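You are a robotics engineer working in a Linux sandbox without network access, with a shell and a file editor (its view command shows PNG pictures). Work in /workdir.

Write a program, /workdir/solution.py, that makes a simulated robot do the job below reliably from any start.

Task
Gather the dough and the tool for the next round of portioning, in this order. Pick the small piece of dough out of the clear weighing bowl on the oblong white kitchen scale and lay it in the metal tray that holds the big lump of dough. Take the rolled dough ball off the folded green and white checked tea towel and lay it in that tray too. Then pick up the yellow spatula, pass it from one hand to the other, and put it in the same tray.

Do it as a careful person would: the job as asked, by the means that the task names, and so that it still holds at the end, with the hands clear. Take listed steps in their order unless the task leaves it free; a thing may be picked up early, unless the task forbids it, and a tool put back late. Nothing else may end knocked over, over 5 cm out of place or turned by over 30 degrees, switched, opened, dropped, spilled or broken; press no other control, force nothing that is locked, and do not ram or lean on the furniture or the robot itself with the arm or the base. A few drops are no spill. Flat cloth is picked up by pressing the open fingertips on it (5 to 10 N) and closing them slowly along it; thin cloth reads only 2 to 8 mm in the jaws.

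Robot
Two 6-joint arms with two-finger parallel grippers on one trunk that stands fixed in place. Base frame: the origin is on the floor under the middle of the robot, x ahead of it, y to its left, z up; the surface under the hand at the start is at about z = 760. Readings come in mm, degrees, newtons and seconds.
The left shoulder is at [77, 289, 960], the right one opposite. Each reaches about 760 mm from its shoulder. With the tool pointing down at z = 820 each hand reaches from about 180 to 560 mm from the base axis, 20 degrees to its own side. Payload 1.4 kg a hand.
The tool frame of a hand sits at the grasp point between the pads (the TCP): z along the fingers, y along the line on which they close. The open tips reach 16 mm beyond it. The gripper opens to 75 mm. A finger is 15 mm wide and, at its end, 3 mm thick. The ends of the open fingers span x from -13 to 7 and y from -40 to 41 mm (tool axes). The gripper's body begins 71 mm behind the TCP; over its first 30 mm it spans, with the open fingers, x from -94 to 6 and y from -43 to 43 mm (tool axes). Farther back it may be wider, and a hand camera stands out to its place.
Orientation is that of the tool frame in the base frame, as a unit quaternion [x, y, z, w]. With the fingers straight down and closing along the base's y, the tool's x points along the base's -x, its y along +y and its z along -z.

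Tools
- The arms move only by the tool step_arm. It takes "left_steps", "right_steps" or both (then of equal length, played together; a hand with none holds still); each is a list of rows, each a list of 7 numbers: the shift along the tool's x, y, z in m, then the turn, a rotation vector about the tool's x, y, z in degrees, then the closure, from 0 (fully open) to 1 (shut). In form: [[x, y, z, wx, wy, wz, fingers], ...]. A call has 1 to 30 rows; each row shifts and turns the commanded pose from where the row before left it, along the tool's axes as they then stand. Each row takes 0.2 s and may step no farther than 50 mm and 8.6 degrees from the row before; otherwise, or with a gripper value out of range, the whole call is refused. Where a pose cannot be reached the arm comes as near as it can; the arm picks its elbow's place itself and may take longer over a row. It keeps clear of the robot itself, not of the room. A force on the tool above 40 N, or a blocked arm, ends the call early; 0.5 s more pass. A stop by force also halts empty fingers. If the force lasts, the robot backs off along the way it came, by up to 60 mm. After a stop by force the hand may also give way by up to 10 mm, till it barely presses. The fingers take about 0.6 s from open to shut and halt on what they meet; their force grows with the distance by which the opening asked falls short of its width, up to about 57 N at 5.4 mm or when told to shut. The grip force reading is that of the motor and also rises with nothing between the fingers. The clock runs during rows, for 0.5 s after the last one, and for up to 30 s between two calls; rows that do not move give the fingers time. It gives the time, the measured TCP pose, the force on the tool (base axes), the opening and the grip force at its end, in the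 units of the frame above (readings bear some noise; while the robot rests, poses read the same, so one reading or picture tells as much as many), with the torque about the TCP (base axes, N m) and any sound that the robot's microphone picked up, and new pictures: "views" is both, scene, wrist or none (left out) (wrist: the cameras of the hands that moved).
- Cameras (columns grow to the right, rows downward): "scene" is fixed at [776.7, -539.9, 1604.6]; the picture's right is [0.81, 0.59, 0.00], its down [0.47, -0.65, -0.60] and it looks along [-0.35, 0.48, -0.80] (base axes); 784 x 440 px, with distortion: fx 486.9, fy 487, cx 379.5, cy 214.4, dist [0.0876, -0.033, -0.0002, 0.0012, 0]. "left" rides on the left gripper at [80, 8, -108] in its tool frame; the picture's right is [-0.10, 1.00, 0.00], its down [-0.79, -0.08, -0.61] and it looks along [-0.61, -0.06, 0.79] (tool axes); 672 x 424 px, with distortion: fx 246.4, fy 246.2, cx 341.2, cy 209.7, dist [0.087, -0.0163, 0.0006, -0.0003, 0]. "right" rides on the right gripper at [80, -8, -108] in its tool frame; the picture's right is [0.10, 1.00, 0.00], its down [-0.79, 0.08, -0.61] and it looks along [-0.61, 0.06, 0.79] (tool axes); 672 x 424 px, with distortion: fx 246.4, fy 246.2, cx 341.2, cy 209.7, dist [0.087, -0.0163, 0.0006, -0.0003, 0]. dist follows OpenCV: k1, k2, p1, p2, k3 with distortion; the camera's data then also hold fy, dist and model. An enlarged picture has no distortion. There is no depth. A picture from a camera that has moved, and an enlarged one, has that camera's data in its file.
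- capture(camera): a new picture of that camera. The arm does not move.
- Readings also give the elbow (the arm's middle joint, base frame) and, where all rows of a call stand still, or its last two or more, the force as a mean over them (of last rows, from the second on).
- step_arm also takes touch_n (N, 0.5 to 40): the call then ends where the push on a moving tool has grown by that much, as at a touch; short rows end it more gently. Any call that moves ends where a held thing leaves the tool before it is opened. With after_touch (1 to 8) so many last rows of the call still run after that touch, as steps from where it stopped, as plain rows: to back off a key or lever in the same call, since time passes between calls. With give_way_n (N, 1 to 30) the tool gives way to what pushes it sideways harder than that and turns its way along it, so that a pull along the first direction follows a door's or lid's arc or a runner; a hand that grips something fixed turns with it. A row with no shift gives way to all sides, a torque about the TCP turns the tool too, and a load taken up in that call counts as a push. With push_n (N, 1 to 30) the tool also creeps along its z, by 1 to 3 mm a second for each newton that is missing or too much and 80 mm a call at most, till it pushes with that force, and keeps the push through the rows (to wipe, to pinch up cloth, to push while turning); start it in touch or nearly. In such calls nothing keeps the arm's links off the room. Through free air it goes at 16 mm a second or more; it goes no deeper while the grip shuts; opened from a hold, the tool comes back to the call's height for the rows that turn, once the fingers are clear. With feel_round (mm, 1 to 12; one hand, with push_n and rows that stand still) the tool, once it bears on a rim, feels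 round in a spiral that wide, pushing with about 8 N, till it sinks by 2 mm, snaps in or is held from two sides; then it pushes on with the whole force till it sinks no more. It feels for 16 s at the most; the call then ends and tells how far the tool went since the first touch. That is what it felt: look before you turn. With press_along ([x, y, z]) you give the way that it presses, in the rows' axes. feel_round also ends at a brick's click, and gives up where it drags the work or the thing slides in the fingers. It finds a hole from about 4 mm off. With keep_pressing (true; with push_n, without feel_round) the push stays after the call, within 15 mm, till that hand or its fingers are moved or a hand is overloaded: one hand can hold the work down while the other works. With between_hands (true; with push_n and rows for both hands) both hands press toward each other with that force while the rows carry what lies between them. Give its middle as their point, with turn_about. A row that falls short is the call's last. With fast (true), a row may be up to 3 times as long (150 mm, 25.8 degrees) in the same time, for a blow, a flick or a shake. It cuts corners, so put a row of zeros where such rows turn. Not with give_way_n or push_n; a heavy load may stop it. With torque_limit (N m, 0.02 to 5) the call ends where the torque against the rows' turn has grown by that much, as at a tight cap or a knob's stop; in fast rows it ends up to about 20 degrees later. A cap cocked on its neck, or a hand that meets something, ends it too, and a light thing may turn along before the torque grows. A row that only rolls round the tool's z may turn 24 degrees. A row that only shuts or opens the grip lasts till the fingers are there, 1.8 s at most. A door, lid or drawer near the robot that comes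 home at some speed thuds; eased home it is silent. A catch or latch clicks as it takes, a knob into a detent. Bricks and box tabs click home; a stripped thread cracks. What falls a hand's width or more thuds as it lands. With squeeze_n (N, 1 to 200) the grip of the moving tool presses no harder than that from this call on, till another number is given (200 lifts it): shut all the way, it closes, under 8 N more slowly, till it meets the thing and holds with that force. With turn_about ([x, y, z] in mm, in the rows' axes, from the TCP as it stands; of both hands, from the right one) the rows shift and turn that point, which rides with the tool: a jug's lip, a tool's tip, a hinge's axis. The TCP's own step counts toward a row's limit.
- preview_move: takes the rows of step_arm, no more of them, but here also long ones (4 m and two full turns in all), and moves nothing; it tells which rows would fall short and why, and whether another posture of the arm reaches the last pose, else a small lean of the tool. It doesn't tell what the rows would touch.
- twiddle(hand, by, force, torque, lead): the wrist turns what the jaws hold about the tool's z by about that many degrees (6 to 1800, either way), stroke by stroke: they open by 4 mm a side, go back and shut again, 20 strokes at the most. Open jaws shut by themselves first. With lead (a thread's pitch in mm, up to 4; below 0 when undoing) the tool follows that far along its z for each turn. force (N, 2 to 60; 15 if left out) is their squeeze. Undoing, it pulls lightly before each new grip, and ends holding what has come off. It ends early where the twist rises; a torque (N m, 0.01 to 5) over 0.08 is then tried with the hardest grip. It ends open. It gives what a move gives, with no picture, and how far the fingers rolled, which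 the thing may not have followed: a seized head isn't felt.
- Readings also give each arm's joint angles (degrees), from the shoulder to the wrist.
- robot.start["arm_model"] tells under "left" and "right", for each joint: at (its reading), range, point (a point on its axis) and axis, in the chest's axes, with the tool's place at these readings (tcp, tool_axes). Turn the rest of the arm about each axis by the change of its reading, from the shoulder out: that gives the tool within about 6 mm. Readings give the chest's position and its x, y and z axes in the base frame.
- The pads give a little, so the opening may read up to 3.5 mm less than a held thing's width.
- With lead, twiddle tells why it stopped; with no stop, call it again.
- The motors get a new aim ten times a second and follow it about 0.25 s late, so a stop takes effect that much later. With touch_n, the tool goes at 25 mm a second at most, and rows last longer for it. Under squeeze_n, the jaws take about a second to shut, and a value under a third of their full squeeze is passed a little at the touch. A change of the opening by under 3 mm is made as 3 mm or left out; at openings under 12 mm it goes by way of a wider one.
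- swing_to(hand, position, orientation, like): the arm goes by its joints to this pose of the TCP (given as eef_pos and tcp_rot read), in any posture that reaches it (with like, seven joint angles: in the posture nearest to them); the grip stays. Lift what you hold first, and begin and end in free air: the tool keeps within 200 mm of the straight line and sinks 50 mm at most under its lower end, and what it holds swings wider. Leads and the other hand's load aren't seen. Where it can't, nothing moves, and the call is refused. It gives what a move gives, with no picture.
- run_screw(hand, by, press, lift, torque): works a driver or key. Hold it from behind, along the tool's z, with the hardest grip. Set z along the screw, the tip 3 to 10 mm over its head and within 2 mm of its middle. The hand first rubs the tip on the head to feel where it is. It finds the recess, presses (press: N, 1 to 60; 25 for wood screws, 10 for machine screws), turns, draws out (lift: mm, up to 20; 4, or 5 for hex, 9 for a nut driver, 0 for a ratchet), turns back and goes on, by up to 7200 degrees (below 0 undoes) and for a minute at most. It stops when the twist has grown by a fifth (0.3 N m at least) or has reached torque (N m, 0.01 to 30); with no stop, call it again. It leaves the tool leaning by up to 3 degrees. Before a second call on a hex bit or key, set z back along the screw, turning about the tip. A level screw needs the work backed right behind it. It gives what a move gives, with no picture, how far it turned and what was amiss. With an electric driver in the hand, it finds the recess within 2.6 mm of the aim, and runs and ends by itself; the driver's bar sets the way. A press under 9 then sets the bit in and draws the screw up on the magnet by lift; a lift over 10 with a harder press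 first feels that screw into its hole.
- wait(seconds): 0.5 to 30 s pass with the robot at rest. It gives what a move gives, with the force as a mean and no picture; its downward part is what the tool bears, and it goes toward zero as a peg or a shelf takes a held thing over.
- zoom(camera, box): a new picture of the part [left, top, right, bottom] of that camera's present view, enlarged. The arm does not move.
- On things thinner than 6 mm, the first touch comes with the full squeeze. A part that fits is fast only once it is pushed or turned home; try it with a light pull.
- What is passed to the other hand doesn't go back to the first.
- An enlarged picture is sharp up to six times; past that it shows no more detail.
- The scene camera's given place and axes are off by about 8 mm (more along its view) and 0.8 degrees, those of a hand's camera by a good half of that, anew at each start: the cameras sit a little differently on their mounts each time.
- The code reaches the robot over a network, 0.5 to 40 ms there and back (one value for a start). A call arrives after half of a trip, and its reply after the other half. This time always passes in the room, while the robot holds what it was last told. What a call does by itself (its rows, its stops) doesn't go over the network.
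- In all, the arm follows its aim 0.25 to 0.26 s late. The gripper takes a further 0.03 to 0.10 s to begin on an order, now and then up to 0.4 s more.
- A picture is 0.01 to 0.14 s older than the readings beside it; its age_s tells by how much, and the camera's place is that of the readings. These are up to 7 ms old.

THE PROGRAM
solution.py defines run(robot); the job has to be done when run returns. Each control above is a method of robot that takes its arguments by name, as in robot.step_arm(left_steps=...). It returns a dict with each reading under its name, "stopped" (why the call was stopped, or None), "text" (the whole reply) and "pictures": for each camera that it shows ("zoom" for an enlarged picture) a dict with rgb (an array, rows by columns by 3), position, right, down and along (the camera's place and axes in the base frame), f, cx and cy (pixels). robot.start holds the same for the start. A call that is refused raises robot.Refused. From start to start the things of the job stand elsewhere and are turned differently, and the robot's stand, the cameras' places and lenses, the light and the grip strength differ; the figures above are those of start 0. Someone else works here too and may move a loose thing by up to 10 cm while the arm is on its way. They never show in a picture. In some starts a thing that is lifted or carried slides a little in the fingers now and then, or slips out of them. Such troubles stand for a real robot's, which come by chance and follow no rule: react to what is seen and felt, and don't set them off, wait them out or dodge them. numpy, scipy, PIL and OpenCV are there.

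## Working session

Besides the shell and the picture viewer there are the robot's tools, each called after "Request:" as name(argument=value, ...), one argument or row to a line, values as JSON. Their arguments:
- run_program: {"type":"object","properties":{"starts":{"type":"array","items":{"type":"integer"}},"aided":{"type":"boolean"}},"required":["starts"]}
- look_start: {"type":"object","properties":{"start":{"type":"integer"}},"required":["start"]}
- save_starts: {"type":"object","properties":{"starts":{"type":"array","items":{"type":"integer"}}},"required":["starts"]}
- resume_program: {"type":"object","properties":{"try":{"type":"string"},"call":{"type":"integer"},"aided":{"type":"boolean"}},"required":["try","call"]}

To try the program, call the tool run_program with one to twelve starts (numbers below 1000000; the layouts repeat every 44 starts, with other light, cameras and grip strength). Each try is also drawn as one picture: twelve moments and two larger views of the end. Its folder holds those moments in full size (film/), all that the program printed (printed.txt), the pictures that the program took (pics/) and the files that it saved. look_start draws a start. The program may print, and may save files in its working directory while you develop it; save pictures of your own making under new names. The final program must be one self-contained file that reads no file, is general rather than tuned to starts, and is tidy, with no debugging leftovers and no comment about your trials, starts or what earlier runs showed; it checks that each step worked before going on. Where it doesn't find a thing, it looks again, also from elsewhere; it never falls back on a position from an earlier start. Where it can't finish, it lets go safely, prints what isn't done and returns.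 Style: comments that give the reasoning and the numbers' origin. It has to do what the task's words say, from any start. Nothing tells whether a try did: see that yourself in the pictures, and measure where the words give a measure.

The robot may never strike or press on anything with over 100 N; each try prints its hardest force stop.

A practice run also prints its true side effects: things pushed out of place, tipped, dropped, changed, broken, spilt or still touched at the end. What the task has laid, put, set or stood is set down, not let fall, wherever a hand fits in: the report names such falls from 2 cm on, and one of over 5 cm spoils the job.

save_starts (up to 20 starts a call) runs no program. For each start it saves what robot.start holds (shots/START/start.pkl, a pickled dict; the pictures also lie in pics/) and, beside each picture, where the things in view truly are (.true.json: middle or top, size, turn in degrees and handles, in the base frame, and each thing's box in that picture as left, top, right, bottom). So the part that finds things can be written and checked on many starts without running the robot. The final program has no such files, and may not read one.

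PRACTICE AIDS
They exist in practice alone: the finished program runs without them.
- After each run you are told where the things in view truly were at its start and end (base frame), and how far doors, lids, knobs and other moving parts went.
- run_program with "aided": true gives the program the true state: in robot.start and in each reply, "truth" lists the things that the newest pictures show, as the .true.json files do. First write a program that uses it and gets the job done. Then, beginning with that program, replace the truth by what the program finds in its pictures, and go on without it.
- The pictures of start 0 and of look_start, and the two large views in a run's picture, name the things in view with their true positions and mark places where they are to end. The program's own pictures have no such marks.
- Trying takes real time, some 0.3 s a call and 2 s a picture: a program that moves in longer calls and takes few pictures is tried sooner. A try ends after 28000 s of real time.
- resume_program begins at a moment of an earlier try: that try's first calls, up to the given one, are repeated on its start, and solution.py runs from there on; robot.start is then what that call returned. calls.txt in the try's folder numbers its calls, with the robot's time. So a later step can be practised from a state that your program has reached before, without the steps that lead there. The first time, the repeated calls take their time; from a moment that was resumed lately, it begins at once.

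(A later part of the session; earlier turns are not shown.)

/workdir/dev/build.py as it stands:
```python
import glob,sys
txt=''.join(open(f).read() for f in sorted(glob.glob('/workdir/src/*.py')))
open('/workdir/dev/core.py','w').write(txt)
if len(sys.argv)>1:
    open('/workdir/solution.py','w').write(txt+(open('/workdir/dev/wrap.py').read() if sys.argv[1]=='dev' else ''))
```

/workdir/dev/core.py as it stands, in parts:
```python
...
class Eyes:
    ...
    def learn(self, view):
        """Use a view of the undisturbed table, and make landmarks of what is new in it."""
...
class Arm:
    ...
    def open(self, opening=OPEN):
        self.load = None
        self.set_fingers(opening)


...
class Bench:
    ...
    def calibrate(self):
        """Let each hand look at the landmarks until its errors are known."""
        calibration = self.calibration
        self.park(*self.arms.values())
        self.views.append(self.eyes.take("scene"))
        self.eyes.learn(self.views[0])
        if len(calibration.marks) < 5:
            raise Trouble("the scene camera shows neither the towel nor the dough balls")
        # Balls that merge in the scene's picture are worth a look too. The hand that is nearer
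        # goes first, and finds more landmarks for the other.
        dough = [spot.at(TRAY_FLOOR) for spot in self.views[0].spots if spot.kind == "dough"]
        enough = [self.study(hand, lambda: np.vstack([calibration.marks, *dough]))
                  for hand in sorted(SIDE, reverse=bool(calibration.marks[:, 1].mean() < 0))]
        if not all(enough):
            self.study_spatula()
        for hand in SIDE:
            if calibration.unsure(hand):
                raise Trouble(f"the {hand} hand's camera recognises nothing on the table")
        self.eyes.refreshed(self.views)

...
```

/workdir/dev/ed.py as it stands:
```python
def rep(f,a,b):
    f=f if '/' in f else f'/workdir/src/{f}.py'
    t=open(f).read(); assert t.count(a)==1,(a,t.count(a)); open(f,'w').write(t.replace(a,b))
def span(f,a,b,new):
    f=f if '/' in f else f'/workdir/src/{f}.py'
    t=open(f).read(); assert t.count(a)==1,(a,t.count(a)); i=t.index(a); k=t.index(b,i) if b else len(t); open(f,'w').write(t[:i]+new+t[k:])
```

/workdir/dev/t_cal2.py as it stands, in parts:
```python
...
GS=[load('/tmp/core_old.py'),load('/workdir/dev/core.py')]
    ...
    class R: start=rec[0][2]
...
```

View /workdir/dev/m2.png

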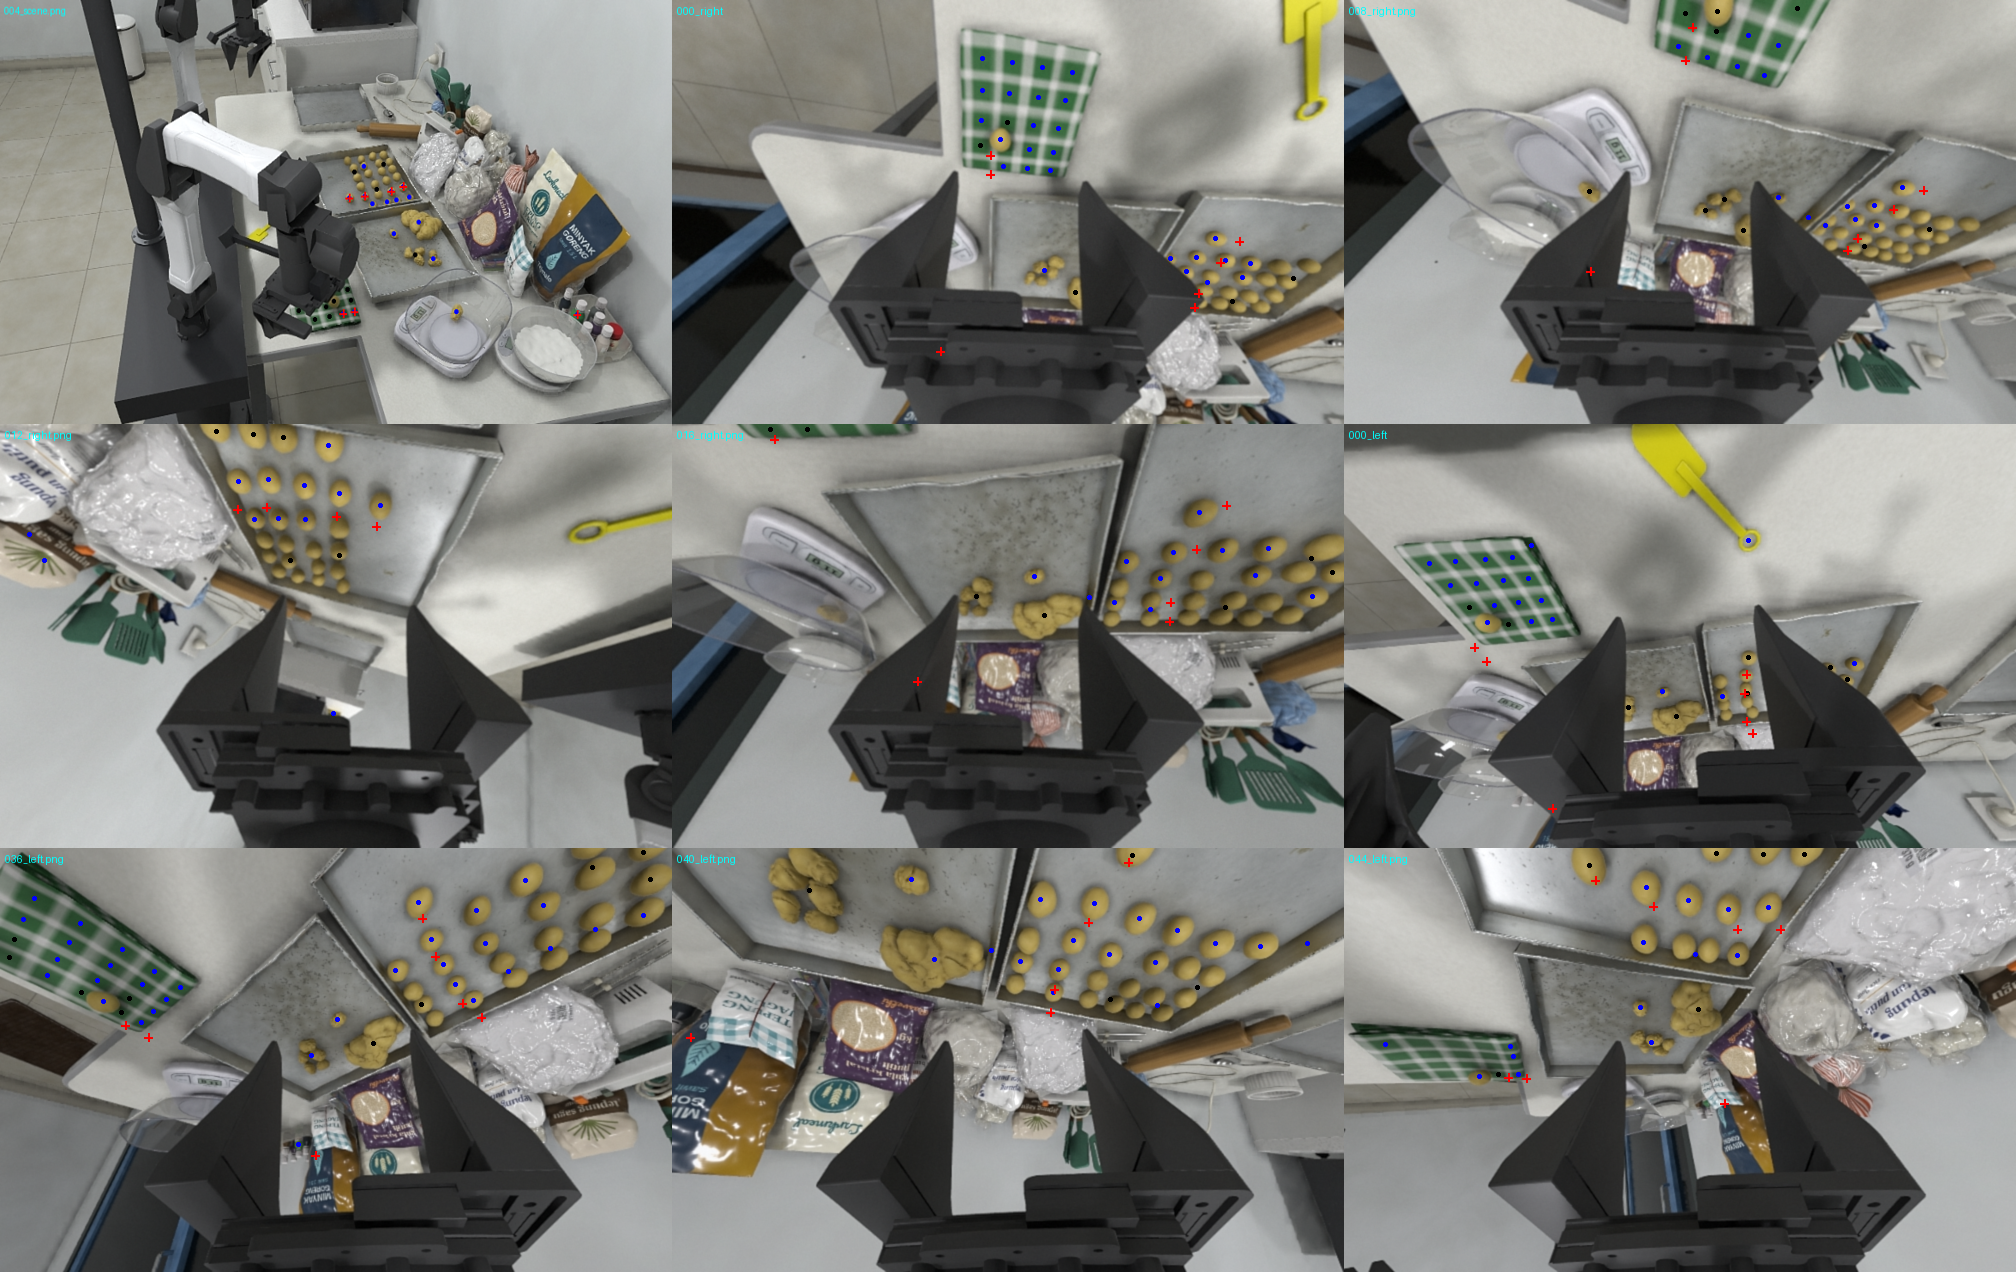

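```bash
cd /workdir; grep -h -m1 "learn ('scene'" runs/*/log.txt | sed "s/.*learn ('scene', //" | awk -F, '{print $3}' | sort -n | uniq -c | tr '\n' ';'; echo; sed -n 80,120p src/d_find.py; grep -n "def find_spatula" -A22 src/h_bench.py
```

```text
      1  8;      6  11;      1  12;      2  13;      6  14;      4  15;      3  16;      2  17;      2  18;      1  19;     11  20;      4  21;      8  22;     24  23;     14  24;      4  25;      2  26;      5  27;      2  28;      8  29;     15  30;      3  31;      4  32;      2  33;     13  34;      2  35;      4  37;      1  38;      1  39;      6  40;      1  41;      3  42;      6  43;      3  44;      2  46;
        return None
    # If the guess is off by half the handle's width, the fit may cling to the wrong edge.
    fits = []
    for nudge in (0 * X, 8 * Y, -8 * Y, 8 * X, -8 * X):
        fits.append(fit_spatula(view, rays, guess, play, nudge))
        if fits[-1][1] > 0.9:
            break
    pose, share = max(fits, key=lambda fit: fit[1])
    return pose if share > 0.7 else None


def find_spatula(view, level=SPATULA_LEVEL, play=(1, 1, 20, 30, 30, 3)):
    """The pose of the spatula, lying about level, or None."""
    labels, _ = ndimage.label(ndimage.binary_dilation(view.yellow, iterations=2))
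    found = ndimage.value_indices(labels * view.yellow, ignore_value=0).values()
    for rows, columns in sorted(found, key=lambda patch: -len(patch[0]))[:2]:
        points = view.on_level(view.rays(np.column_stack([columns, rows])), level)
        middle = points.mean(0)
        axis = np.linalg.svd(points - middle, full_matrices=False)[2][0]
        along = (points - middle) @ axis
        rays = yellow_outline(view, lambda r: np.linalg.norm(
            view.on_level(r, level) - middle, axis=1) < 170)
        if len(rays) < 50 or not 70 < np.ptp(along) < 260:
            continue
        # Either end may be the blade, and either may be hidden.
        guesses = [(middle + axis * (end - 91 * np.sign(end)),
                    turn(Z, atan2(axis[1], axis[0]) + flip)) for flip in (0, 180)
                   for end in (along.min(), along.max())[:1 if np.ptp(along) > 170 else 2]]
        pose, share = max((fit_spatula(view, rays, guess, play) for guess in guesses),
                          key=lambda fit: fit[1])
        if share > 0.75:
            return pose
    return None


class Rim:
    """The outline of a tray's or bowl's rim: a superellipse of some power at some level."""

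    def __init__(self, half_length, half_width, power, level):
        self.half, self.power, self.level = np.array([half_length, half_width]), power, level
        angles = np.arange(0, 360, 2.5)
189:    def find_spatula(self):
190-        return self.search("the spatula", lambda views: next(
191-            filter(None, map(find_spatula, views)), None))
192-
193-    def find_ball(self, views):
194-        return next((middle for view in views for blob, middle in self.loose_dough(view)
195-                     if on_towel(blob)), None)
196-
197-    def tray_has_moved(self, views):
198-        """Check the work tray's lie, and follow it if its rim shows clearly better elsewhere."""
199-        stayed = TRAY.fit(views, self.tray.lie, 4)[1]
200-        lie, score = TRAY.follow(views, self.tray.lie, 110)
201-        if score < max(0.35, 1.5 * stayed):
202-            return False
203-        self.tray.lie = lie
204-        self.room.redraw()
205-        return True
206-
207-
208-def find_tray(views, inside):
209-    """The tray round a point. A true rim scores over 0.5, chance edges under 0.4."""
210-    for view in views:
211-        lie, score = TRAY.fit([view], inside, 125)
```

View /workdir/runs/069_start3100/pics/000_scene.png

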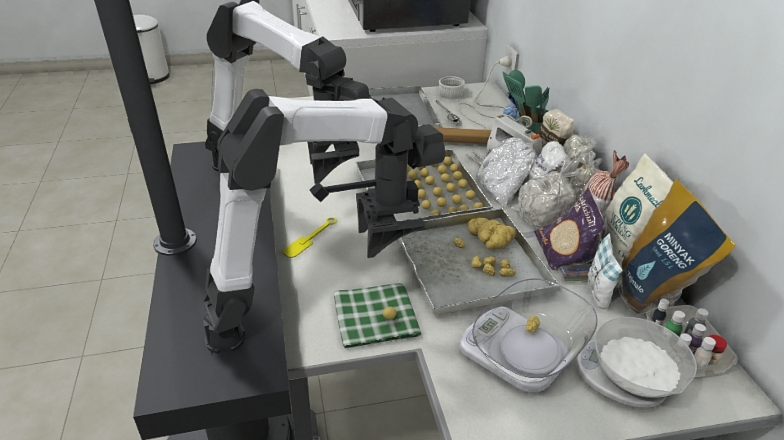

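```bash
cd /workdir; cp dev/core.py /tmp/core_old.py; cat > /tmp/e.py <<'E'
from ed import *
rep('h_bench','''        self.eyes.learn(self.views[0])
        if len(calibration.marks) < 5:''','''        for view in (self.views[0], self.first["scene"]):      # the arms hide other things in each
            self.eyes.learn(view)
        if len(calibration.marks) < 5:''')
E
cd dev; PYTHONPATH=. python /tmp/e.py; cd ..; awk 'length>100' src/*.py; python dev/build.py; python dev/t_pics.py 069_start3100 070_start3100 | sed 's/np.float64//g' | head -16; cat dev/t_cal2.py
```

```text
004_scene.png whole 16 paired 7 marks 7 [(3.5), (3.5)] []
000_scene whole 31 paired 23 marks 25 [(3.5), (3.5)] []
000_right whole 26 paired 23 marks 30 [(3.5), (1.49)] [ 0.6 -0.5 -0.5  0.1 -0.1  2. ]
008_right.png whole 14 paired 10 marks 31 [(3.5), (1.28)] [ 0.5 -0.5 -0.7  0.5  0.1  2.1]
016_right.png whole 12 paired 8 marks 33 [(3.5), (1.07)] [ 0.7 -0.2 -1.   0.7  0.4  1.9]
012_right.png whole 12 paired 11 marks 37 [(3.5), (0.99)] [ 0.6 -0.2 -1.   0.7  0.2  2. ]
TROUBLE AssertionError(('left', '/workdir/runs/069_start3100/pics/020_right.png'))
dough [670. 170. 773.] 13.6
dough [628. 156. 773.] 13.3
dough [544. 149. 774.] 12.6
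dough [497. 152. 773.] 12.0
check [ 413. -247.  769.] 7.3
check [ 923. -350.  768.] 10.8
check [ 385. -247.  768.] 8.3
dough [ 367. -223.  785.] 13.2
check [ 410. -145.  768.] 7.1
import sys,pickle,glob,re,numpy as np
from multiprocessing import Pool
def load(f):
    G={'__name__':'sol'}; exec(compile(open(f).read(),'sol','exec'),G); return G
GS=[load('/tmp/core_old.py'),load('/workdir/dev/core.py')]
def cal(G,rec,last):
    class R: start=rec[0][2]
    B=G['Bench'](R()); views={'left':[B.first['left']],'right':[B.first['right']]}; out={'left':[],'right':[]}
    for n in range(1,last+1):
        name,k,r=rec[n]
        if name!='capture':
            for h,a in B.arms.items():
                if h+'_joint angles' in r: a.joints=G['joints_read'](r,h)
            continue
        c=k['camera']; v=B.eyes.take(c,r['pictures'][c])
        if c=='scene': B.eyes.learn(v); sc='blade' in B.calibration.kinds; continue
        views[c].append(v)
        if len(views[c])==4:
            B.eyes.find_fingertips(views[c])
            for w in sorted(views[c],key=lambda v:-sum(s.whole for s in v.spots)): B.eyes.learn(w); out[c].append(len(w.paired))
        elif len(views[c])>4: B.eyes.learn(v); out[c].append(len(v.paired))
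    return B,out,sc
def one(run):
    try:
        rec=pickle.load(open(run+'/rec.pkl','rb'))
        last=max(int(l[1:l.index(']')]) for l in open(run+'/log.txt') if ' learn (' in l)
    except Exception as e: return None
    if 'truth' not in rec[0][2] and not run.endswith('063_start43'): pass
    res=[cal(G,rec,last) for G in GS]
    G=GS[0]; s=run[5:]+' L%d '%(int(run.split('start')[1])%44); worst=0
    for h in ('left','right'):
        p=np.array([330,150*G['SIDE'][h],780.]); q=res[0][0].calibration.joints_for(h,(p,G['pointing'](h,p)))
        d=res[1][0].calibration.true_pose(h,q)[0]-res[0][0].calibration.true_pose(h,q)[0]
        worst=max(worst,np.linalg.norm(d))
        s+=' %s d%.1f %s->%s doubt %.2f->%.2f |'%(h[0],np.linalg.norm(d),res[0][1][h],res[1][1][h],res[0][0].calibration.doubt(h),res[1][0].calibration.doubt(h))
    return worst,s+' scene %d->%d'%(res[0][2],res[1][2])
if __name__=='__main__':
    runs={}
    for r in sorted(glob.glob('runs/0[45]*_start*')+glob.glob('runs/06[34]*_start*')):
        try:
            if 'RES=' in open(r+'/solution.py').read(): continue
            open(r+'/rec.pkl')
        except Exception: continue
        runs[r.split('start')[1]+('x' if '063' in r else '')]=r
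    R=[r for r in Pool(4).map(one,runs.values(),1) if r]
    R.sort(reverse=True); print(len(R),np.percentile([r[0] for r in R],[50,75,90,100]))
    for r in R[:22]: print(r[1])
```

```bash
cd /workdir; python - <<'E'
s=open('dev/t_cal2.py').read()
s=s.replace("if c=='scene': B.eyes.learn(v); sc='blade' in B.calibration.kinds; continue",
"if c=='scene':\n            B.eyes.learn(v)\n            if G is GS[1]: B.eyes.learn(B.first['scene'])\n            sc=len(B.calibration.kinds); continue")
s=s.replace("for r in R[:22]","for r in R[:14]").replace("glob.glob('runs/06[34]*_start*')","glob.glob('runs/06[34]*_start*')+glob.glob('runs/070*')")
open('dev/t_cal3.py','w').write(s)
E
nproc; OMP_NUM_THREADS=1 timeout 500 python dev/t_cal3.py
```

```text
2
```

```bash
cd /workdir; pkill -f t_cal3; sed -i 's/Pool(4).map(one,runs.values(),1)/map(one,list(runs.values())[::3])/' dev/t_cal3.py; (OMP_NUM_THREADS=1 nohup nice python dev/t_cal3.py > /tmp/cal3.txt 2>&1 &); python dev/build.py final; cp solution.py final_v4.py; cp -r src src_bak11; diff final_v3.py solution.py; python -c "print([s%44 for s in (4024,4047,4101,4133,4170,4203,4241,4277,4302,4359,4388,4420)])"
```

```text
1654c1654,1655
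<         self.eyes.learn(self.views[0])
---
>         for view in (self.views[0], self.first["scene"]):      # the arms hide other things in each
>             self.eyes.learn(view)
[20, 43, 9, 41, 34, 23, 17, 9, 34, 3, 32, 20]
```

Request:
run_program(
  starts=[4024,4047,4101,4133,4170,4203,4241,4277,4302,4359,4388,4420],
)

```text
start 4024: the program ran to its end; ended at 330 s after 165 calls; force stops 0; side effects: none; picture: runs/071_start4024/film.png
truly, at the start (base frame, mm): dough piece middle [643.0, -336.0, 812.0]; work tray top [608.0, -81.0, 763.0], turned -86.0 degrees; dough ball middle [380.0, -230.0, 786.0]; spatula middle [252.0, 84.0, 763.0], turned -137.0 degrees; work tray middle [608.0, -81.0, 774.0], turned -86.0 degrees; folded tea towel middle [355.0, -205.0, 768.0], turned -90.0 degrees; scale zero button middle [532.0, -329.0, 787.0], slid to -0.0 (shut 0.0, open 2.0); dough ball middle [514.0, 147.0, 773.0]; scale power button middle [604.0, -277.0, 787.0], slid to -0.0 (shut 0.0, open 2.0); weighing bowl middle [622.0, -379.0, 833.0], turned -144.0 degrees; dough ball middle [562.0, 144.0, 774.0]; kitchen scale middle [604.0, -354.0, 780.0], turned -144.0 degrees; dough ball middle [574.0, 97.0, 774.0]; dough ball middle [561.0, 195.0, 772.0]; dough piece middle [617.0, -97.0, 773.0]; dough piece middle [637.0, -126.0, 771.0]
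truly, at the end (base frame, mm): dough piece middle [598.0, -171.0, 771.0]; work tray top [608.0, -81.0, 763.0], turned -86.0 degrees; dough ball middle [581.0, -63.0, 773.0]; spatula middle [524.0, -85.0, 766.0], turned 92.0 degrees; work tray middle [608.0, -81.0, 774.0], turned -86.0 degrees; folded tea towel middle [355.0, -205.0, 768.0], turned -90.0 degrees; scale zero button middle [532.0, -329.0, 787.0], slid to -0.0 (shut 0.0, open 2.0); dough ball middle [550.0, 334.0, 774.0]
truly, parts that move: scale zero button slides from 0 (shut) to 2 (open) mm: -0 at the start, -0 to -0 on the way, -0 at the end; scale power button slides from 0 (shut) to 2 (open) mm: -0 at the start, -0 to -0 on the way, -0 at the end; round scale tare button slides from 0 (shut) to 2 (open) mm: -0 at the start, -0 to -0 on the way, -0 at the end; round scale power button slides from 0 (shut) to 2 (open) mm: -0 at the start, -0 to -0 on the way, -0 at the end
the piece of dough: the right arm was stopped in row 3 (right hand): the held thing left the tool; the commanded pose is now the measured one
the dough ball: the right arm was stopped in row 4 (right hand): the held thing left the tool; the commanded pose is now the measured one

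start 4047: the program ran to its end; ended at 487 s after 235 calls; force stops 0; side effects: none; picture: runs/071_start4047/film.png
truly, at the start (base frame, mm): dough piece middle [253.0, -727.0, 812.0]; work tray top [408.0, -523.0, 763.0], turned -131.0 degrees; dough ball middle [141.0, -467.0, 786.0]; spatula middle [229.0, -161.0, 763.0], turned -9.0 degrees; work tray middle [408.0, -523.0, 774.0], turned -131.0 degrees; dough piece middle [445.0, -475.0, 770.0]; dough piece middle [403.0, -540.0, 773.0]; folded tea towel middle [141.0, -431.0, 768.0], turned -135.0 degrees; dough piece middle [397.0, -574.0, 771.0]; dough piece middle [422.0, -563.0, 772.0]; dough ball middle [510.0, -372.0, 774.0]; dough ball middle [503.0, -294.0, 773.0]; dough piece middle [434.0, -598.0, 771.0]; dough piece middle [412.0, -613.0, 770.0]; dough ball middle [545.0, -403.0, 773.0]; dough lump middle [516.0, -525.0, 780.0]
truly, at the end (base frame, mm): dough piece middle [337.0, -559.0, 771.0]; work tray top [408.0, -523.0, 763.0], turned -131.0 degrees; dough ball middle [449.0, -407.0, 773.0]; spatula middle [338.0, -460.0, 766.0], turned 49.0 degrees; work tray middle [408.0, -523.0, 774.0], turned -131.0 degrees; folded tea towel middle [141.0, -431.0, 768.0], turned -135.0 degrees; scale zero button middle [180.0, -644.0, 787.0], slid to -0.0 (shut 0.0, open 2.0); scale power button middle [266.0, -658.0, 787.0], slid to -0.0 (shut 0.0, open 2.0); dough piece middle [403.0, -540.0, 773.0]; dough piece middle [397.0, -574.0, 771.0]; dough piece middle [422.0, -563.0, 772.0]; dough piece middle [445.0, -475.0, 770.0]; weighing bowl middle [209.0, -742.0, 833.0], turned 172.0 degrees; dough piece middle [412.0, -613.0, 770.0]; kitchen scale middle [212.0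, -713.0, 780.0], turned 171.0 degrees; dough piece middle [434.0, -598.0, 771.0]
truly, parts that move: scale zero button slides from 0 (shut) to 2 (open) mm: -0 at the start, -0 to -0 on the way, -0 at the end; scale power button slides from 0 (shut) to 2 (open) mm: -0 at the start, -0 to -0 on the way, -0 at the end; round scale tare button slides from 0 (shut) to 2 (open) mm: -0 at the start, -0 to -0 on the way, -0 at the end; round scale power button slides from 0 (shut) to 2 (open) mm: -0 at the start, -0 to -0 on the way, -0 at the end

start 4101: the program ran to its end; ended at 335 s after 161 calls; force stops 0; side effects: none; picture: runs/071_start4101/film.png
truly, at the start (base frame, mm): dough piece middle [643.0, -386.0, 812.0]; work tray top [608.0, -131.0, 763.0], turned -86.0 degrees; dough ball middle [380.0, -280.0, 786.0]; spatula middle [264.0, 7.0, 763.0], turned 6.0 degrees; work tray middle [608.0, -131.0, 774.0], turned -86.0 degrees; folded tea towel middle [355.0, -255.0, 768.0], turned -90.0 degrees; dough ball middle [514.0, 97.0, 773.0]; scale zero button middle [532.0, -379.0, 787.0], slid to -0.0 (shut 0.0, open 2.0); dough ball middle [562.0, 94.0, 774.0]; dough ball middle [574.0, 47.0, 774.0]; dough ball middle [561.0, 145.0, 772.0]; scale power button middle [603.0, -327.0, 787.0], slid to -0.0 (shut 0.0, open 2.0); dough ball middle [561.0, 189.0, 774.0]; tray of dough balls middle [566.0, 175.0, 774.0], turned -87.0 degrees; dough ball middle [604.0, 98.0, 772.0]; dough ball middle [562.0, 241.0, 773.0]
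truly, at the end (base frame, mm): dough piece middle [606.0, -219.0, 771.0]; work tray top [608.0, -131.0, 763.0], turned -86.0 degrees; dough ball middle [506.0, -96.0, 773.0]; spatula middle [549.0, -136.0, 766.0], turned -104.0 degrees; work tray middle [608.0, -131.0, 774.0], turned -86.0 degrees; folded tea towel middle [355.0, -255.0, 768.0], turned -90.0 degrees; scale zero button middle [532.0, -379.0, 787.0], slid to -0.0 (shut 0.0, open 2.0); weighing bowl middle [623.0, -432.0, 833.0], turned -145.0 degrees; kitchen scale middle [604.0, -404.0, 780.0], turned -144.0 degrees
truly, parts that move: scale zero button slides from 0 (shut) to 2 (open) mm: -0 at the start, -0 to -0 on the way, -0 at the end; scale power button slides from 0 (shut) to 2 (open) mm: -0 at the start, -0 to -0 on the way, -0 at the end; round scale tare button slides from 0 (shut) to 2 (open) mm: -0 at the start, -0 to -0 on the way, -0 at the end; round scale power button slides from 0 (shut) to 2 (open) mm: -0 at the start, -0 to -0 on the way, -0 at the end

start 4133: the program ran to its end; ended at 327 s after 159 calls; force stops 0; side effects: none; picture: runs/071_start4133/film.png
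truly, at the start (base frame, mm): dough piece middle [643.0, -336.0, 812.0]; work tray top [608.0, -81.0, 763.0], turned -86.0 degrees; dough ball middle [380.0, -230.0, 786.0]; spatula middle [338.0, -35.0, 763.0], turned 165.0 degrees; work tray middle [608.0, -81.0, 774.0], turned -86.0 degrees; folded tea towel middle [355.0, -205.0, 768.0], turned -90.0 degrees; dough ball middle [514.0, 147.0, 773.0]; scale zero button middle [532.0, -329.0, 787.0], slid to -0.0 (shut 0.0, open 2.0); dough ball middle [562.0, 144.0, 774.0]; dough ball middle [574.0, 97.0, 774.0]; dough ball middle [561.0, 195.0, 772.0]; scale power button middle [604.0, -277.0, 787.0], slid to -0.0 (shut 0.0, open 2.0); dough piece middle [601.0, -21.0, 770.0]; dough piece middle [617.0, -97.0, 773.0]; dough ball middle [561.0, 239.0, 774.0]; tray of dough balls middle [566.0, 225.0, 774.0], turned -87.0 degrees
truly, at the end (base frame, mm): dough piece middle [590.0, -156.0, 771.0]; work tray top [608.0, -81.0, 763.0], turned -86.0 degrees; dough ball middle [511.0, -132.0, 773.0]; spatula middle [533.0, -46.0, 766.0], turned -71.0 degrees; work tray middle [608.0, -81.0, 774.0], turned -86.0 degrees; folded tea towel middle [355.0, -205.0, 768.0], turned -90.0 degrees; scale zero button middle [532.0, -329.0, 787.0], slid to -0.0 (shut 0.0, open 2.0)
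truly, parts that move: scale zero button slides from 0 (shut) to 2 (open) mm: -0 at the start, -0 to -0 on the way, -0 at the end; scale power button slides from 0 (shut) to 2 (open) mm: -0 at the start, -0 to -0 on the way, -0 at the end; round scale tare button slides from 0 (shut) to 2 (open) mm: -0 at the start, -0 to -0 on the way, -0 at the end; round scale power button slides from 0 (shut) to 2 (open) mm: -0 at the start, -0 to -0 on the way, -0 at the end

start 4170: the program ran to its end; ended at 408 s after 212 calls; force stops 0; side effects: none; picture: runs/071_start4170/film.png
truly, at the start (base frame, mm): dough piece middle [288.0, -692.0, 812.0]; work tray top [443.0, -487.0, 763.0], turned -131.0 degrees; dough ball middle [177.0, -431.0, 786.0]; spatula middle [232.0, -179.0, 763.0], turned -48.0 degrees; work tray middle [443.0, -487.0, 774.0], turned -131.0 degrees; dough piece middle [438.0, -505.0, 773.0]; dough piece middle [480.0, -440.0, 770.0]; folded tea towel middle [177.0, -396.0, 768.0], turned -135.0 degrees; dough piece middle [432.0, -539.0, 771.0]; dough piece middle [457.0, -528.0, 772.0]; dough ball middle [545.0, -337.0, 774.0]; dough piece middle [447.0, -577.0, 770.0]; dough piece middle [470.0, -563.0, 771.0]; scale power button middle [302.0, -622.0, 787.0], slid to -0.0 (shut 0.0, open 2.0); dough lump middle [551.0, -490.0, 780.0]; scale zero button middle [215.0, -609.0, 787.0], slid to -0.0 (shut 0.0, open 2.0)
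truly, at the end (base frame, mm): dough piece middle [372.0, -542.0, 772.0]; work tray top [443.0, -487.0, 763.0], turned -131.0 degrees; dough ball middle [460.0, -624.0, 773.0]; spatula middle [371.0, -445.0, 766.0], turned 48.0 degrees; work tray middle [443.0, -487.0, 774.0], turned -131.0 degrees; folded tea towel middle [177.0, -395.0, 768.0], turned -135.0 degrees; scale zero button middle [215.0, -609.0, 787.0], slid to -0.0 (shut 0.0, open 2.0); scale power button middle [302.0, -622.0, 787.0], slid to -0.0 (shut 0.0, open 2.0); weighing bowl middle [247.0, -696.0, 833.0], turned 174.0 degrees; kitchen scale middle [248.0, -677.0, 780.0], turned 171.0 degrees; dough piece middle [438.0, -504.0, 773.0]; dough piece middle [432.0, -539.0, 771.0]; dough piece middle [457.0, -528.0, 772.0]; dough piece middle [447.0, -577.0, 770.0]; dough piece middle [480.0, -440.0, 770.0]; dough piece middle [470.0, -562.0, 771.0]
truly, parts that move: scale power button slides from 0 (shut) to 2 (open) mm: -0 at the start, -0 to -0 on the way, -0 at the end; scale zero button slides from 0 (shut) to 2 (open) mm: -0 at the start, -0 to -0 on the way, -0 at the end; round scale tare button slides from 0 (shut) to 2 (open) mm: -0 at the start, -0 to -0 on the way, -0 at the end; round scale power button slides from 0 (shut) to 2 (open) mm: -0 at the start, -0 to -0 on the way, -0 at the end
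the piece of dough: it isn't in the right hand any more

start 4203: the program ran to its end; ended at 396 s after 193 calls; force stops 0; side effects: none; picture: runs/071_start4203/film.png
truly, at the start (base frame, mm): dough piece middle [643.0, -386.0, 812.0]; work tray top [608.0, -131.0, 763.0], turned -86.0 degrees; dough ball middle [380.0, -280.0, 786.0]; spatula middle [243.0, 1.0, 763.0], turned -53.0 degrees; work tray middle [608.0, -131.0, 774.0], turned -86.0 degrees; folded tea towel middle [355.0, -255.0, 768.0], turned -90.0 degrees; dough ball middle [514.0, 97.0, 773.0]; scale zero button middle [532.0, -379.0, 787.0], slid to -0.0 (shut 0.0, open 2.0); scale power button middle [603.0, -327.0, 787.0], slid to -0.0 (shut 0.0, open 2.0); dough ball middle [562.0, 94.0, 774.0]; dough ball middle [574.0, 47.0, 774.0]; dough ball middle [561.0, 145.0, 772.0]; dough piece middle [617.0, -147.0, 773.0]; dough piece middle [637.0, -176.0, 771.0]; dough ball middle [561.0, 189.0, 774.0]; dough piece middle [601.0, -71.0, 770.0]
truly, at the end (base frame, mm): dough piece middle [512.0, -102.0, 771.0]; work tray top [608.0, -131.0, 763.0], turned -86.0 degrees; dough ball middle [605.0, -203.0, 773.0]; spatula middle [560.0, -127.0, 766.0], turned 93.0 degrees; work tray middle [608.0, -131.0, 774.0], turned -86.0 degrees; folded tea towel middle [355.0, -255.0, 768.0], turned -90.0 degrees; scale zero button middle [532.0, -379.0, 787.0], slid to -0.0 (shut 0.0, open 2.0); weighing bowl middle [625.0, -427.0, 833.0], turned -145.0 degrees
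truly, parts that move: scale zero button slides from 0 (shut) to 2 (open) mm: -0 at the start, -0 to -0 on the way, -0 at the end; scale power button slides from 0 (shut) to 2 (open) mm: -0 at the start, -0 to -0 on the way, -0 at the end; round scale tare button slides from 0 (shut) to 2 (open) mm: -0 at the start, -0 to -0 on the way, -0 at the end; round scale power button slides from 0 (shut) to 2 (open) mm: -0 at the start, -0 to -0 on the way, -0 at the end
the spatula: it has been moved

start 4241: the program ran to its end; ended at 528 s after 246 calls; force stops 0; side effects: none; picture: runs/071_start4241/film.png
truly, at the start (base frame, mm): dough piece middle [743.0, -336.0, 812.0]; work tray top [708.0, -81.0, 763.0], turned -86.0 degrees; dough ball middle [480.0, -230.0, 786.0]; spatula middle [303.0, -41.0, 763.0], turned -6.0 degrees; work tray middle [708.0, -81.0, 774.0], turned -86.0 degrees; folded tea towel middle [455.0, -205.0, 768.0], turned -90.0 degrees; scale zero button middle [632.0, -329.0, 787.0], slid to -0.0 (shut 0.0, open 2.0); scale power button middle [704.0, -277.0, 787.0], slid to -0.0 (shut 0.0, open 2.0); dough ball middle [614.0, 147.0, 773.0]
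truly, at the end (base frame, mm): dough piece middle [699.0, -164.0, 771.0]; work tray top [708.0, -81.0, 763.0], turned -86.0 degrees; dough ball middle [666.0, -77.0, 774.0]; spatula middle [614.0, -76.0, 766.0], turned 94.0 degrees; work tray middle [708.0, -81.0, 774.0], turned -86.0 degrees; folded tea towel middle [455.0, -205.0, 768.0], turned -90.0 degrees
truly, parts that move: scale zero button slides from 0 (shut) to 2 (open) mm: -0 at the start, -0 to -0 on the way, -0 at the end; scale power button slides from 0 (shut) to 2 (open) mm: -0 at the start, -0 to -0 on the way, -0 at the end; round scale tare button slides from 0 (shut) to 2 (open) mm: -0 at the start, -0 to -0 on the way, -0 at the end; round scale power button slides from 0 (shut) to 2 (open) mm: -0 at the start, -0 to -0 on the way, -0 at the end

start 4277: the program ran to its end; ended at 322 s after 158 calls; force stops 0; side effects: none; picture: runs/071_start4277/film.png
truly, at the start (base frame, mm): dough piece middle [643.0, -386.0, 812.0]; work tray top [608.0, -131.0, 763.0], turned -86.0 degrees; dough ball middle [380.0, -280.0, 786.0]; spatula middle [264.0, 7.0, 763.0], turned 6.0 degrees; work tray middle [608.0, -131.0, 774.0], turned -86.0 degrees; folded tea towel middle [355.0, -255.0, 768.0], turned -90.0 degrees; dough ball middle [514.0, 97.0, 773.0]; scale zero button middle [532.0, -379.0, 787.0], slid to -0.0 (shut 0.0, open 2.0); dough ball middle [562.0, 94.0, 774.0]; scale power button middle [603.0, -327.0, 787.0], slid to -0.0 (shut 0.0, open 2.0); dough ball middle [574.0, 47.0, 774.0]; dough ball middle [561.0, 145.0, 772.0]; dough piece middle [617.0, -147.0, 773.0]; dough ball middle [561.0, 189.0, 774.0]; tray of dough balls middle [566.0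, 175.0, 774.0], turned -87.0 degrees; dough piece middle [637.0, -176.0, 771.0]
truly, at the end (base frame, mm): dough piece middle [604.0, -220.0, 771.0]; work tray top [608.0, -131.0, 763.0], turned -86.0 degrees; dough ball middle [507.0, -117.0, 773.0]; spatula middle [556.0, -113.0, 766.0], turned -89.0 degrees; work tray middle [608.0, -131.0, 774.0], turned -86.0 degrees; folded tea towel middle [355.0, -255.0, 768.0], turned -90.0 degrees; scale zero button middle [532.0, -379.0, 787.0], slid to -0.0 (shut 0.0, open 2.0); weighing bowl middle [624.0, -431.0, 833.0], turned -146.0 degrees
truly, parts that move: scale zero button slides from 0 (shut) to 2 (open) mm: -0 at the start, -0 to -0 on the way, -0 at the end; scale power button slides from 0 (shut) to 2 (open) mm: -0 at the start, -0 to -0 on the way, -0 at the end; round scale tare button slides from 0 (shut) to 2 (open) mm: -0 at the start, -0 to -0 on the way, -0 at the end; round scale power button slides from 0 (shut) to 2 (open) mm: -0 at the start, -0 to -0 on the way, -0 at the end
the dough ball: the right arm was stopped in row 4 (right hand): the held thing left the tool; the commanded pose is now the measured one

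start 4302: the program ran to its end; ended at 350 s after 174 calls; force stops 0; side effects: none; picture: runs/071_start4302/film.png
truly, at the start (base frame, mm): dough piece middle [288.0, -692.0, 812.0]; work tray top [443.0, -487.0, 763.0], turned -131.0 degrees; dough ball middle [177.0, -431.0, 786.0]; spatula middle [232.0, -179.0, 763.0], turned -48.0 degrees; work tray middle [443.0, -487.0, 774.0], turned -131.0 degrees; folded tea towel middle [177.0, -396.0, 768.0], turned -135.0 degrees; dough piece middle [480.0, -440.0, 770.0]; dough piece middle [439.0, -504.0, 773.0]; dough piece middle [432.0, -539.0, 771.0]; dough piece middle [457.0, -528.0, 772.0]; dough ball middle [545.0, -337.0, 774.0]; scale zero button middle [215.0, -609.0, 787.0], slid to -0.0 (shut 0.0, open 2.0); dough ball middle [538.0, -259.0, 773.0]; scale power button middle [302.0, -622.0, 787.0], slid to -0.0 (shut 0.0, open 2.0); dough piece middle [448.0, -577.0, 770.0]; dough piece middle [470.0, -562.0, 771.0]
truly, at the end (base frame, mm): dough piece middle [320.0, -496.0, 771.0]; work tray top [444.0, -487.0, 763.0], turned -131.0 degrees; dough ball middle [342.0, -454.0, 773.0]; spatula middle [402.0, -465.0, 766.0], turned 59.0 degrees; work tray middle [444.0, -487.0, 774.0], turned -131.0 degrees; folded tea towel middle [177.0, -396.0, 768.0], turned -135.0 degrees; scale zero button middle [215.0, -609.0, 787.0], slid to -0.0 (shut 0.0, open 2.0); scale power button middle [302.0, -622.0, 787.0], slid to -0.0 (shut 0.0, open 2.0); weighing bowl middle [243.0, -702.0, 833.0], turned 173.0 degrees; dough piece middle [439.0, -505.0, 773.0]; kitchen scale middle [248.0, -677.0, 780.0], turned 171.0 degrees; dough piece middle [432.0, -539.0, 771.0]; dough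 piece middle [457.0, -528.0, 772.0]; dough piece middle [448.0, -577.0, 770.0]; dough piece middle [480.0, -440.0, 770.0]; dough piece middle [470.0, -562.0, 771.0]
truly, parts that move: scale zero button slides from 0 (shut) to 2 (open) mm: -0 at the start, -0 to -0 on the way, -0 at the end; scale power button slides from 0 (shut) to 2 (open) mm: -0 at the start, -0 to -0 on the way, -0 at the end; round scale tare button slides from 0 (shut) to 2 (open) mm: -0 at the start, -0 to -0 on the way, -0 at the end; round scale power button slides from 0 (shut) to 2 (open) mm: -0 at the start, -0 to -0 on the way, -0 at the end

start 4359: the program ran to its end; ended at 327 s after 159 calls; force stops 0; side effects: none; picture: runs/071_start4359/film.png
truly, at the start (base frame, mm): dough piece middle [643.0, -336.0, 812.0]; work tray top [608.0, -81.0, 763.0], turned -86.0 degrees; dough ball middle [380.0, -230.0, 786.0]; spatula middle [258.0, 62.0, 763.0], turned -76.0 degrees; work tray middle [608.0, -81.0, 774.0], turned -86.0 degrees; folded tea towel middle [355.0, -205.0, 768.0], turned -90.0 degrees; dough ball middle [514.0, 147.0, 773.0]; dough ball middle [562.0, 144.0, 774.0]; dough ball middle [574.0, 97.0, 774.0]; scale zero button middle [532.0, -329.0, 787.0], slid to -0.0 (shut 0.0, open 2.0); dough ball middle [561.0, 195.0, 772.0]; dough ball middle [561.0, 239.0, 774.0]; tray of dough balls middle [566.0, 225.0, 774.0], turned -87.0 degrees; dough ball middle [604.0, 148.0, 772.0]; dough ball middle [620.0, 101.0, 773.0]; dough ball middle [607.0, 197.0, 773.0]
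truly, at the end (base frame, mm): dough piece middle [600.0, -172.0, 771.0]; work tray top [608.0, -81.0, 763.0], turned -86.0 degrees; dough ball middle [566.0, -66.0, 773.0]; spatula middle [524.0, -106.0, 766.0], turned -89.0 degrees; work tray middle [608.0, -81.0, 774.0], turned -86.0 degrees; folded tea towel middle [355.0, -206.0, 768.0], turned -90.0 degrees; scale zero button middle [532.0, -329.0, 787.0], slid to -0.0 (shut 0.0, open 2.0); dough ball middle [550.0, 334.0, 774.0]; dough ball middle [562.0, 291.0, 773.0]; weighing bowl middle [624.0, -382.0, 833.0], turned -147.0 degrees
truly, parts that move: scale zero button slides from 0 (shut) to 2 (open) mm: -0 at the start, -0 to -0 on the way, -0 at the end; scale power button slides from 0 (shut) to 2 (open) mm: -0 at the start, -0 to -0 on the way, -0 at the end; round scale tare button slides from 0 (shut) to 2 (open) mm: -0 at the start, -0 to -0 on the way, -0 at the end; round scale power button slides from 0 (shut) to 2 (open) mm: -0 at the start, -0 to -0 on the way, -0 at the end

start 4388: the program ran to its end; ended at 583 s after 274 calls; force stops 0; side effects: none; picture: runs/071_start4388/film.png
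truly, at the start (base frame, mm): dough piece middle [763.0, 218.0, 812.0]; work tray top [558.0, 373.0, 763.0], turned -41.0 degrees; dough ball middle [502.0, 106.0, 786.0]; spatula middle [247.0, 198.0, 763.0], turned 50.0 degrees; work tray middle [558.0, 373.0, 774.0], turned -41.0 degrees; dough ball middle [330.0, 468.0, 773.0]; dough ball middle [366.0, 499.0, 774.0]; dough ball middle [329.0, 535.0, 772.0]; dough ball middle [407.0, 474.0, 774.0]; dough ball middle [299.0, 566.0, 774.0]; tray of dough balls middle [311.0, 560.0, 774.0], turned -42.0 degrees; dough ball middle [393.0, 532.0, 772.0]; dough ball middle [361.0, 568.0, 773.0]; dough ball middle [438.0, 510.0, 773.0]; dough ball middle [263.0, 603.0, 773.0]; dough ball middle [318.0, 605.0, 773.0]
truly, at the end (base frame, mm): dough piece middle [542.0, 248.0, 771.0]; work tray top [558.0, 372.0, 763.0], turned -41.0 degrees; dough ball middle [459.0, 393.0, 773.0]; spatula middle [544.0, 315.0, 766.0], turned 166.0 degrees; work tray middle [558.0, 372.0, 774.0], turned -41.0 degrees; dough ball middle [330.0, 468.0, 773.0]; dough ball middle [329.0, 535.0, 772.0]; dough ball middle [299.0, 566.0, 774.0]; dough ball middle [366.0, 499.0, 774.0]; tray of dough balls middle [311.0, 560.0, 774.0], turned -42.0 degrees; dough ball middle [263.0, 603.0, 773.0]; dough ball middle [224.0, 625.0, 774.0]; dough ball middle [318.0, 605.0, 773.0]; dough ball middle [361.0, 568.0, 773.0]; dough ball middle [407.0, 474.0, 774.0]; dough ball middle [393.0, 532.0, 772.0]
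truly, parts that move: scale zero button slides from 0 (shut) to 2 (open) mm: -0 at the start, -0 to -0 on the way, -0 at the end; scale power button slides from 0 (shut) to 2 (open) mm: -0 at the start, -0 to -0 on the way, -0 at the end; round scale tare button slides from 0 (shut) to 2 (open) mm: -0 at the start, -0 to -0 on the way, -0 at the end; round scale power button slides from 0 (shut) to 2 (open) mm: -0 at the start, -0 to -0 on the way, -0 at the end
the dough ball: it isn't in the left hand any more

start 4420: the program ran to its end; ended at 366 s after 174 calls; force stops 0; side effects: none; picture: runs/071_start4420/film.png
truly, at the start (base frame, mm): dough piece middle [643.0, -336.0, 812.0]; work tray top [608.0, -81.0, 763.0], turned -86.0 degrees; dough ball middle [380.0, -230.0, 786.0]; spatula middle [252.0, 84.0, 763.0], turned -137.0 degrees; work tray middle [608.0, -81.0, 774.0], turned -86.0 degrees; folded tea towel middle [355.0, -205.0, 768.0], turned -90.0 degrees; dough ball middle [514.0, 147.0, 773.0]; scale zero button middle [532.0, -329.0, 787.0], slid to -0.0 (shut 0.0, open 2.0); dough ball middle [562.0, 144.0, 774.0]; dough ball middle [574.0, 97.0, 774.0]; dough piece middle [617.0, -97.0, 773.0]; scale power button middle [604.0, -277.0, 787.0], slid to -0.0 (shut 0.0, open 2.0); dough ball middle [561.0, 195.0, 772.0]; dough piece middle [601.0, -21.0, 770.0]; dough piece middle [637.0, -126.0, 771.0]; dough ball middle [561.0, 239.0, 774.0]
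truly, at the end (base frame, mm): dough piece middle [587.0, -162.0, 771.0]; work tray top [608.0, -81.0, 763.0], turned -86.0 degrees; dough ball middle [564.0, -85.0, 773.0]; spatula middle [515.0, -72.0, 766.0], turned 92.0 degrees; work tray middle [608.0, -81.0, 774.0], turned -86.0 degrees; folded tea towel middle [355.0, -205.0, 768.0], turned -90.0 degrees; scale zero button middle [532.0, -329.0, 787.0], slid to -0.0 (shut 0.0, open 2.0)
truly, parts that move: scale zero button slides from 0 (shut) to 2 (open) mm: -0 at the start, -0 to -0 on the way, -0 at the end; scale power button slides from 0 (shut) to 2 (open) mm: -0 at the start, -0 to -0 on the way, -0 at the end; round scale tare button slides from 0 (shut) to 2 (open) mm: -0 at the start, -0 to -0 on the way, -0 at the end; round scale power button slides from 0 (shut) to 2 (open) mm: -0 at the start, -0 to -0 on the way, -0 at the end
the spatula: it has been moved
```

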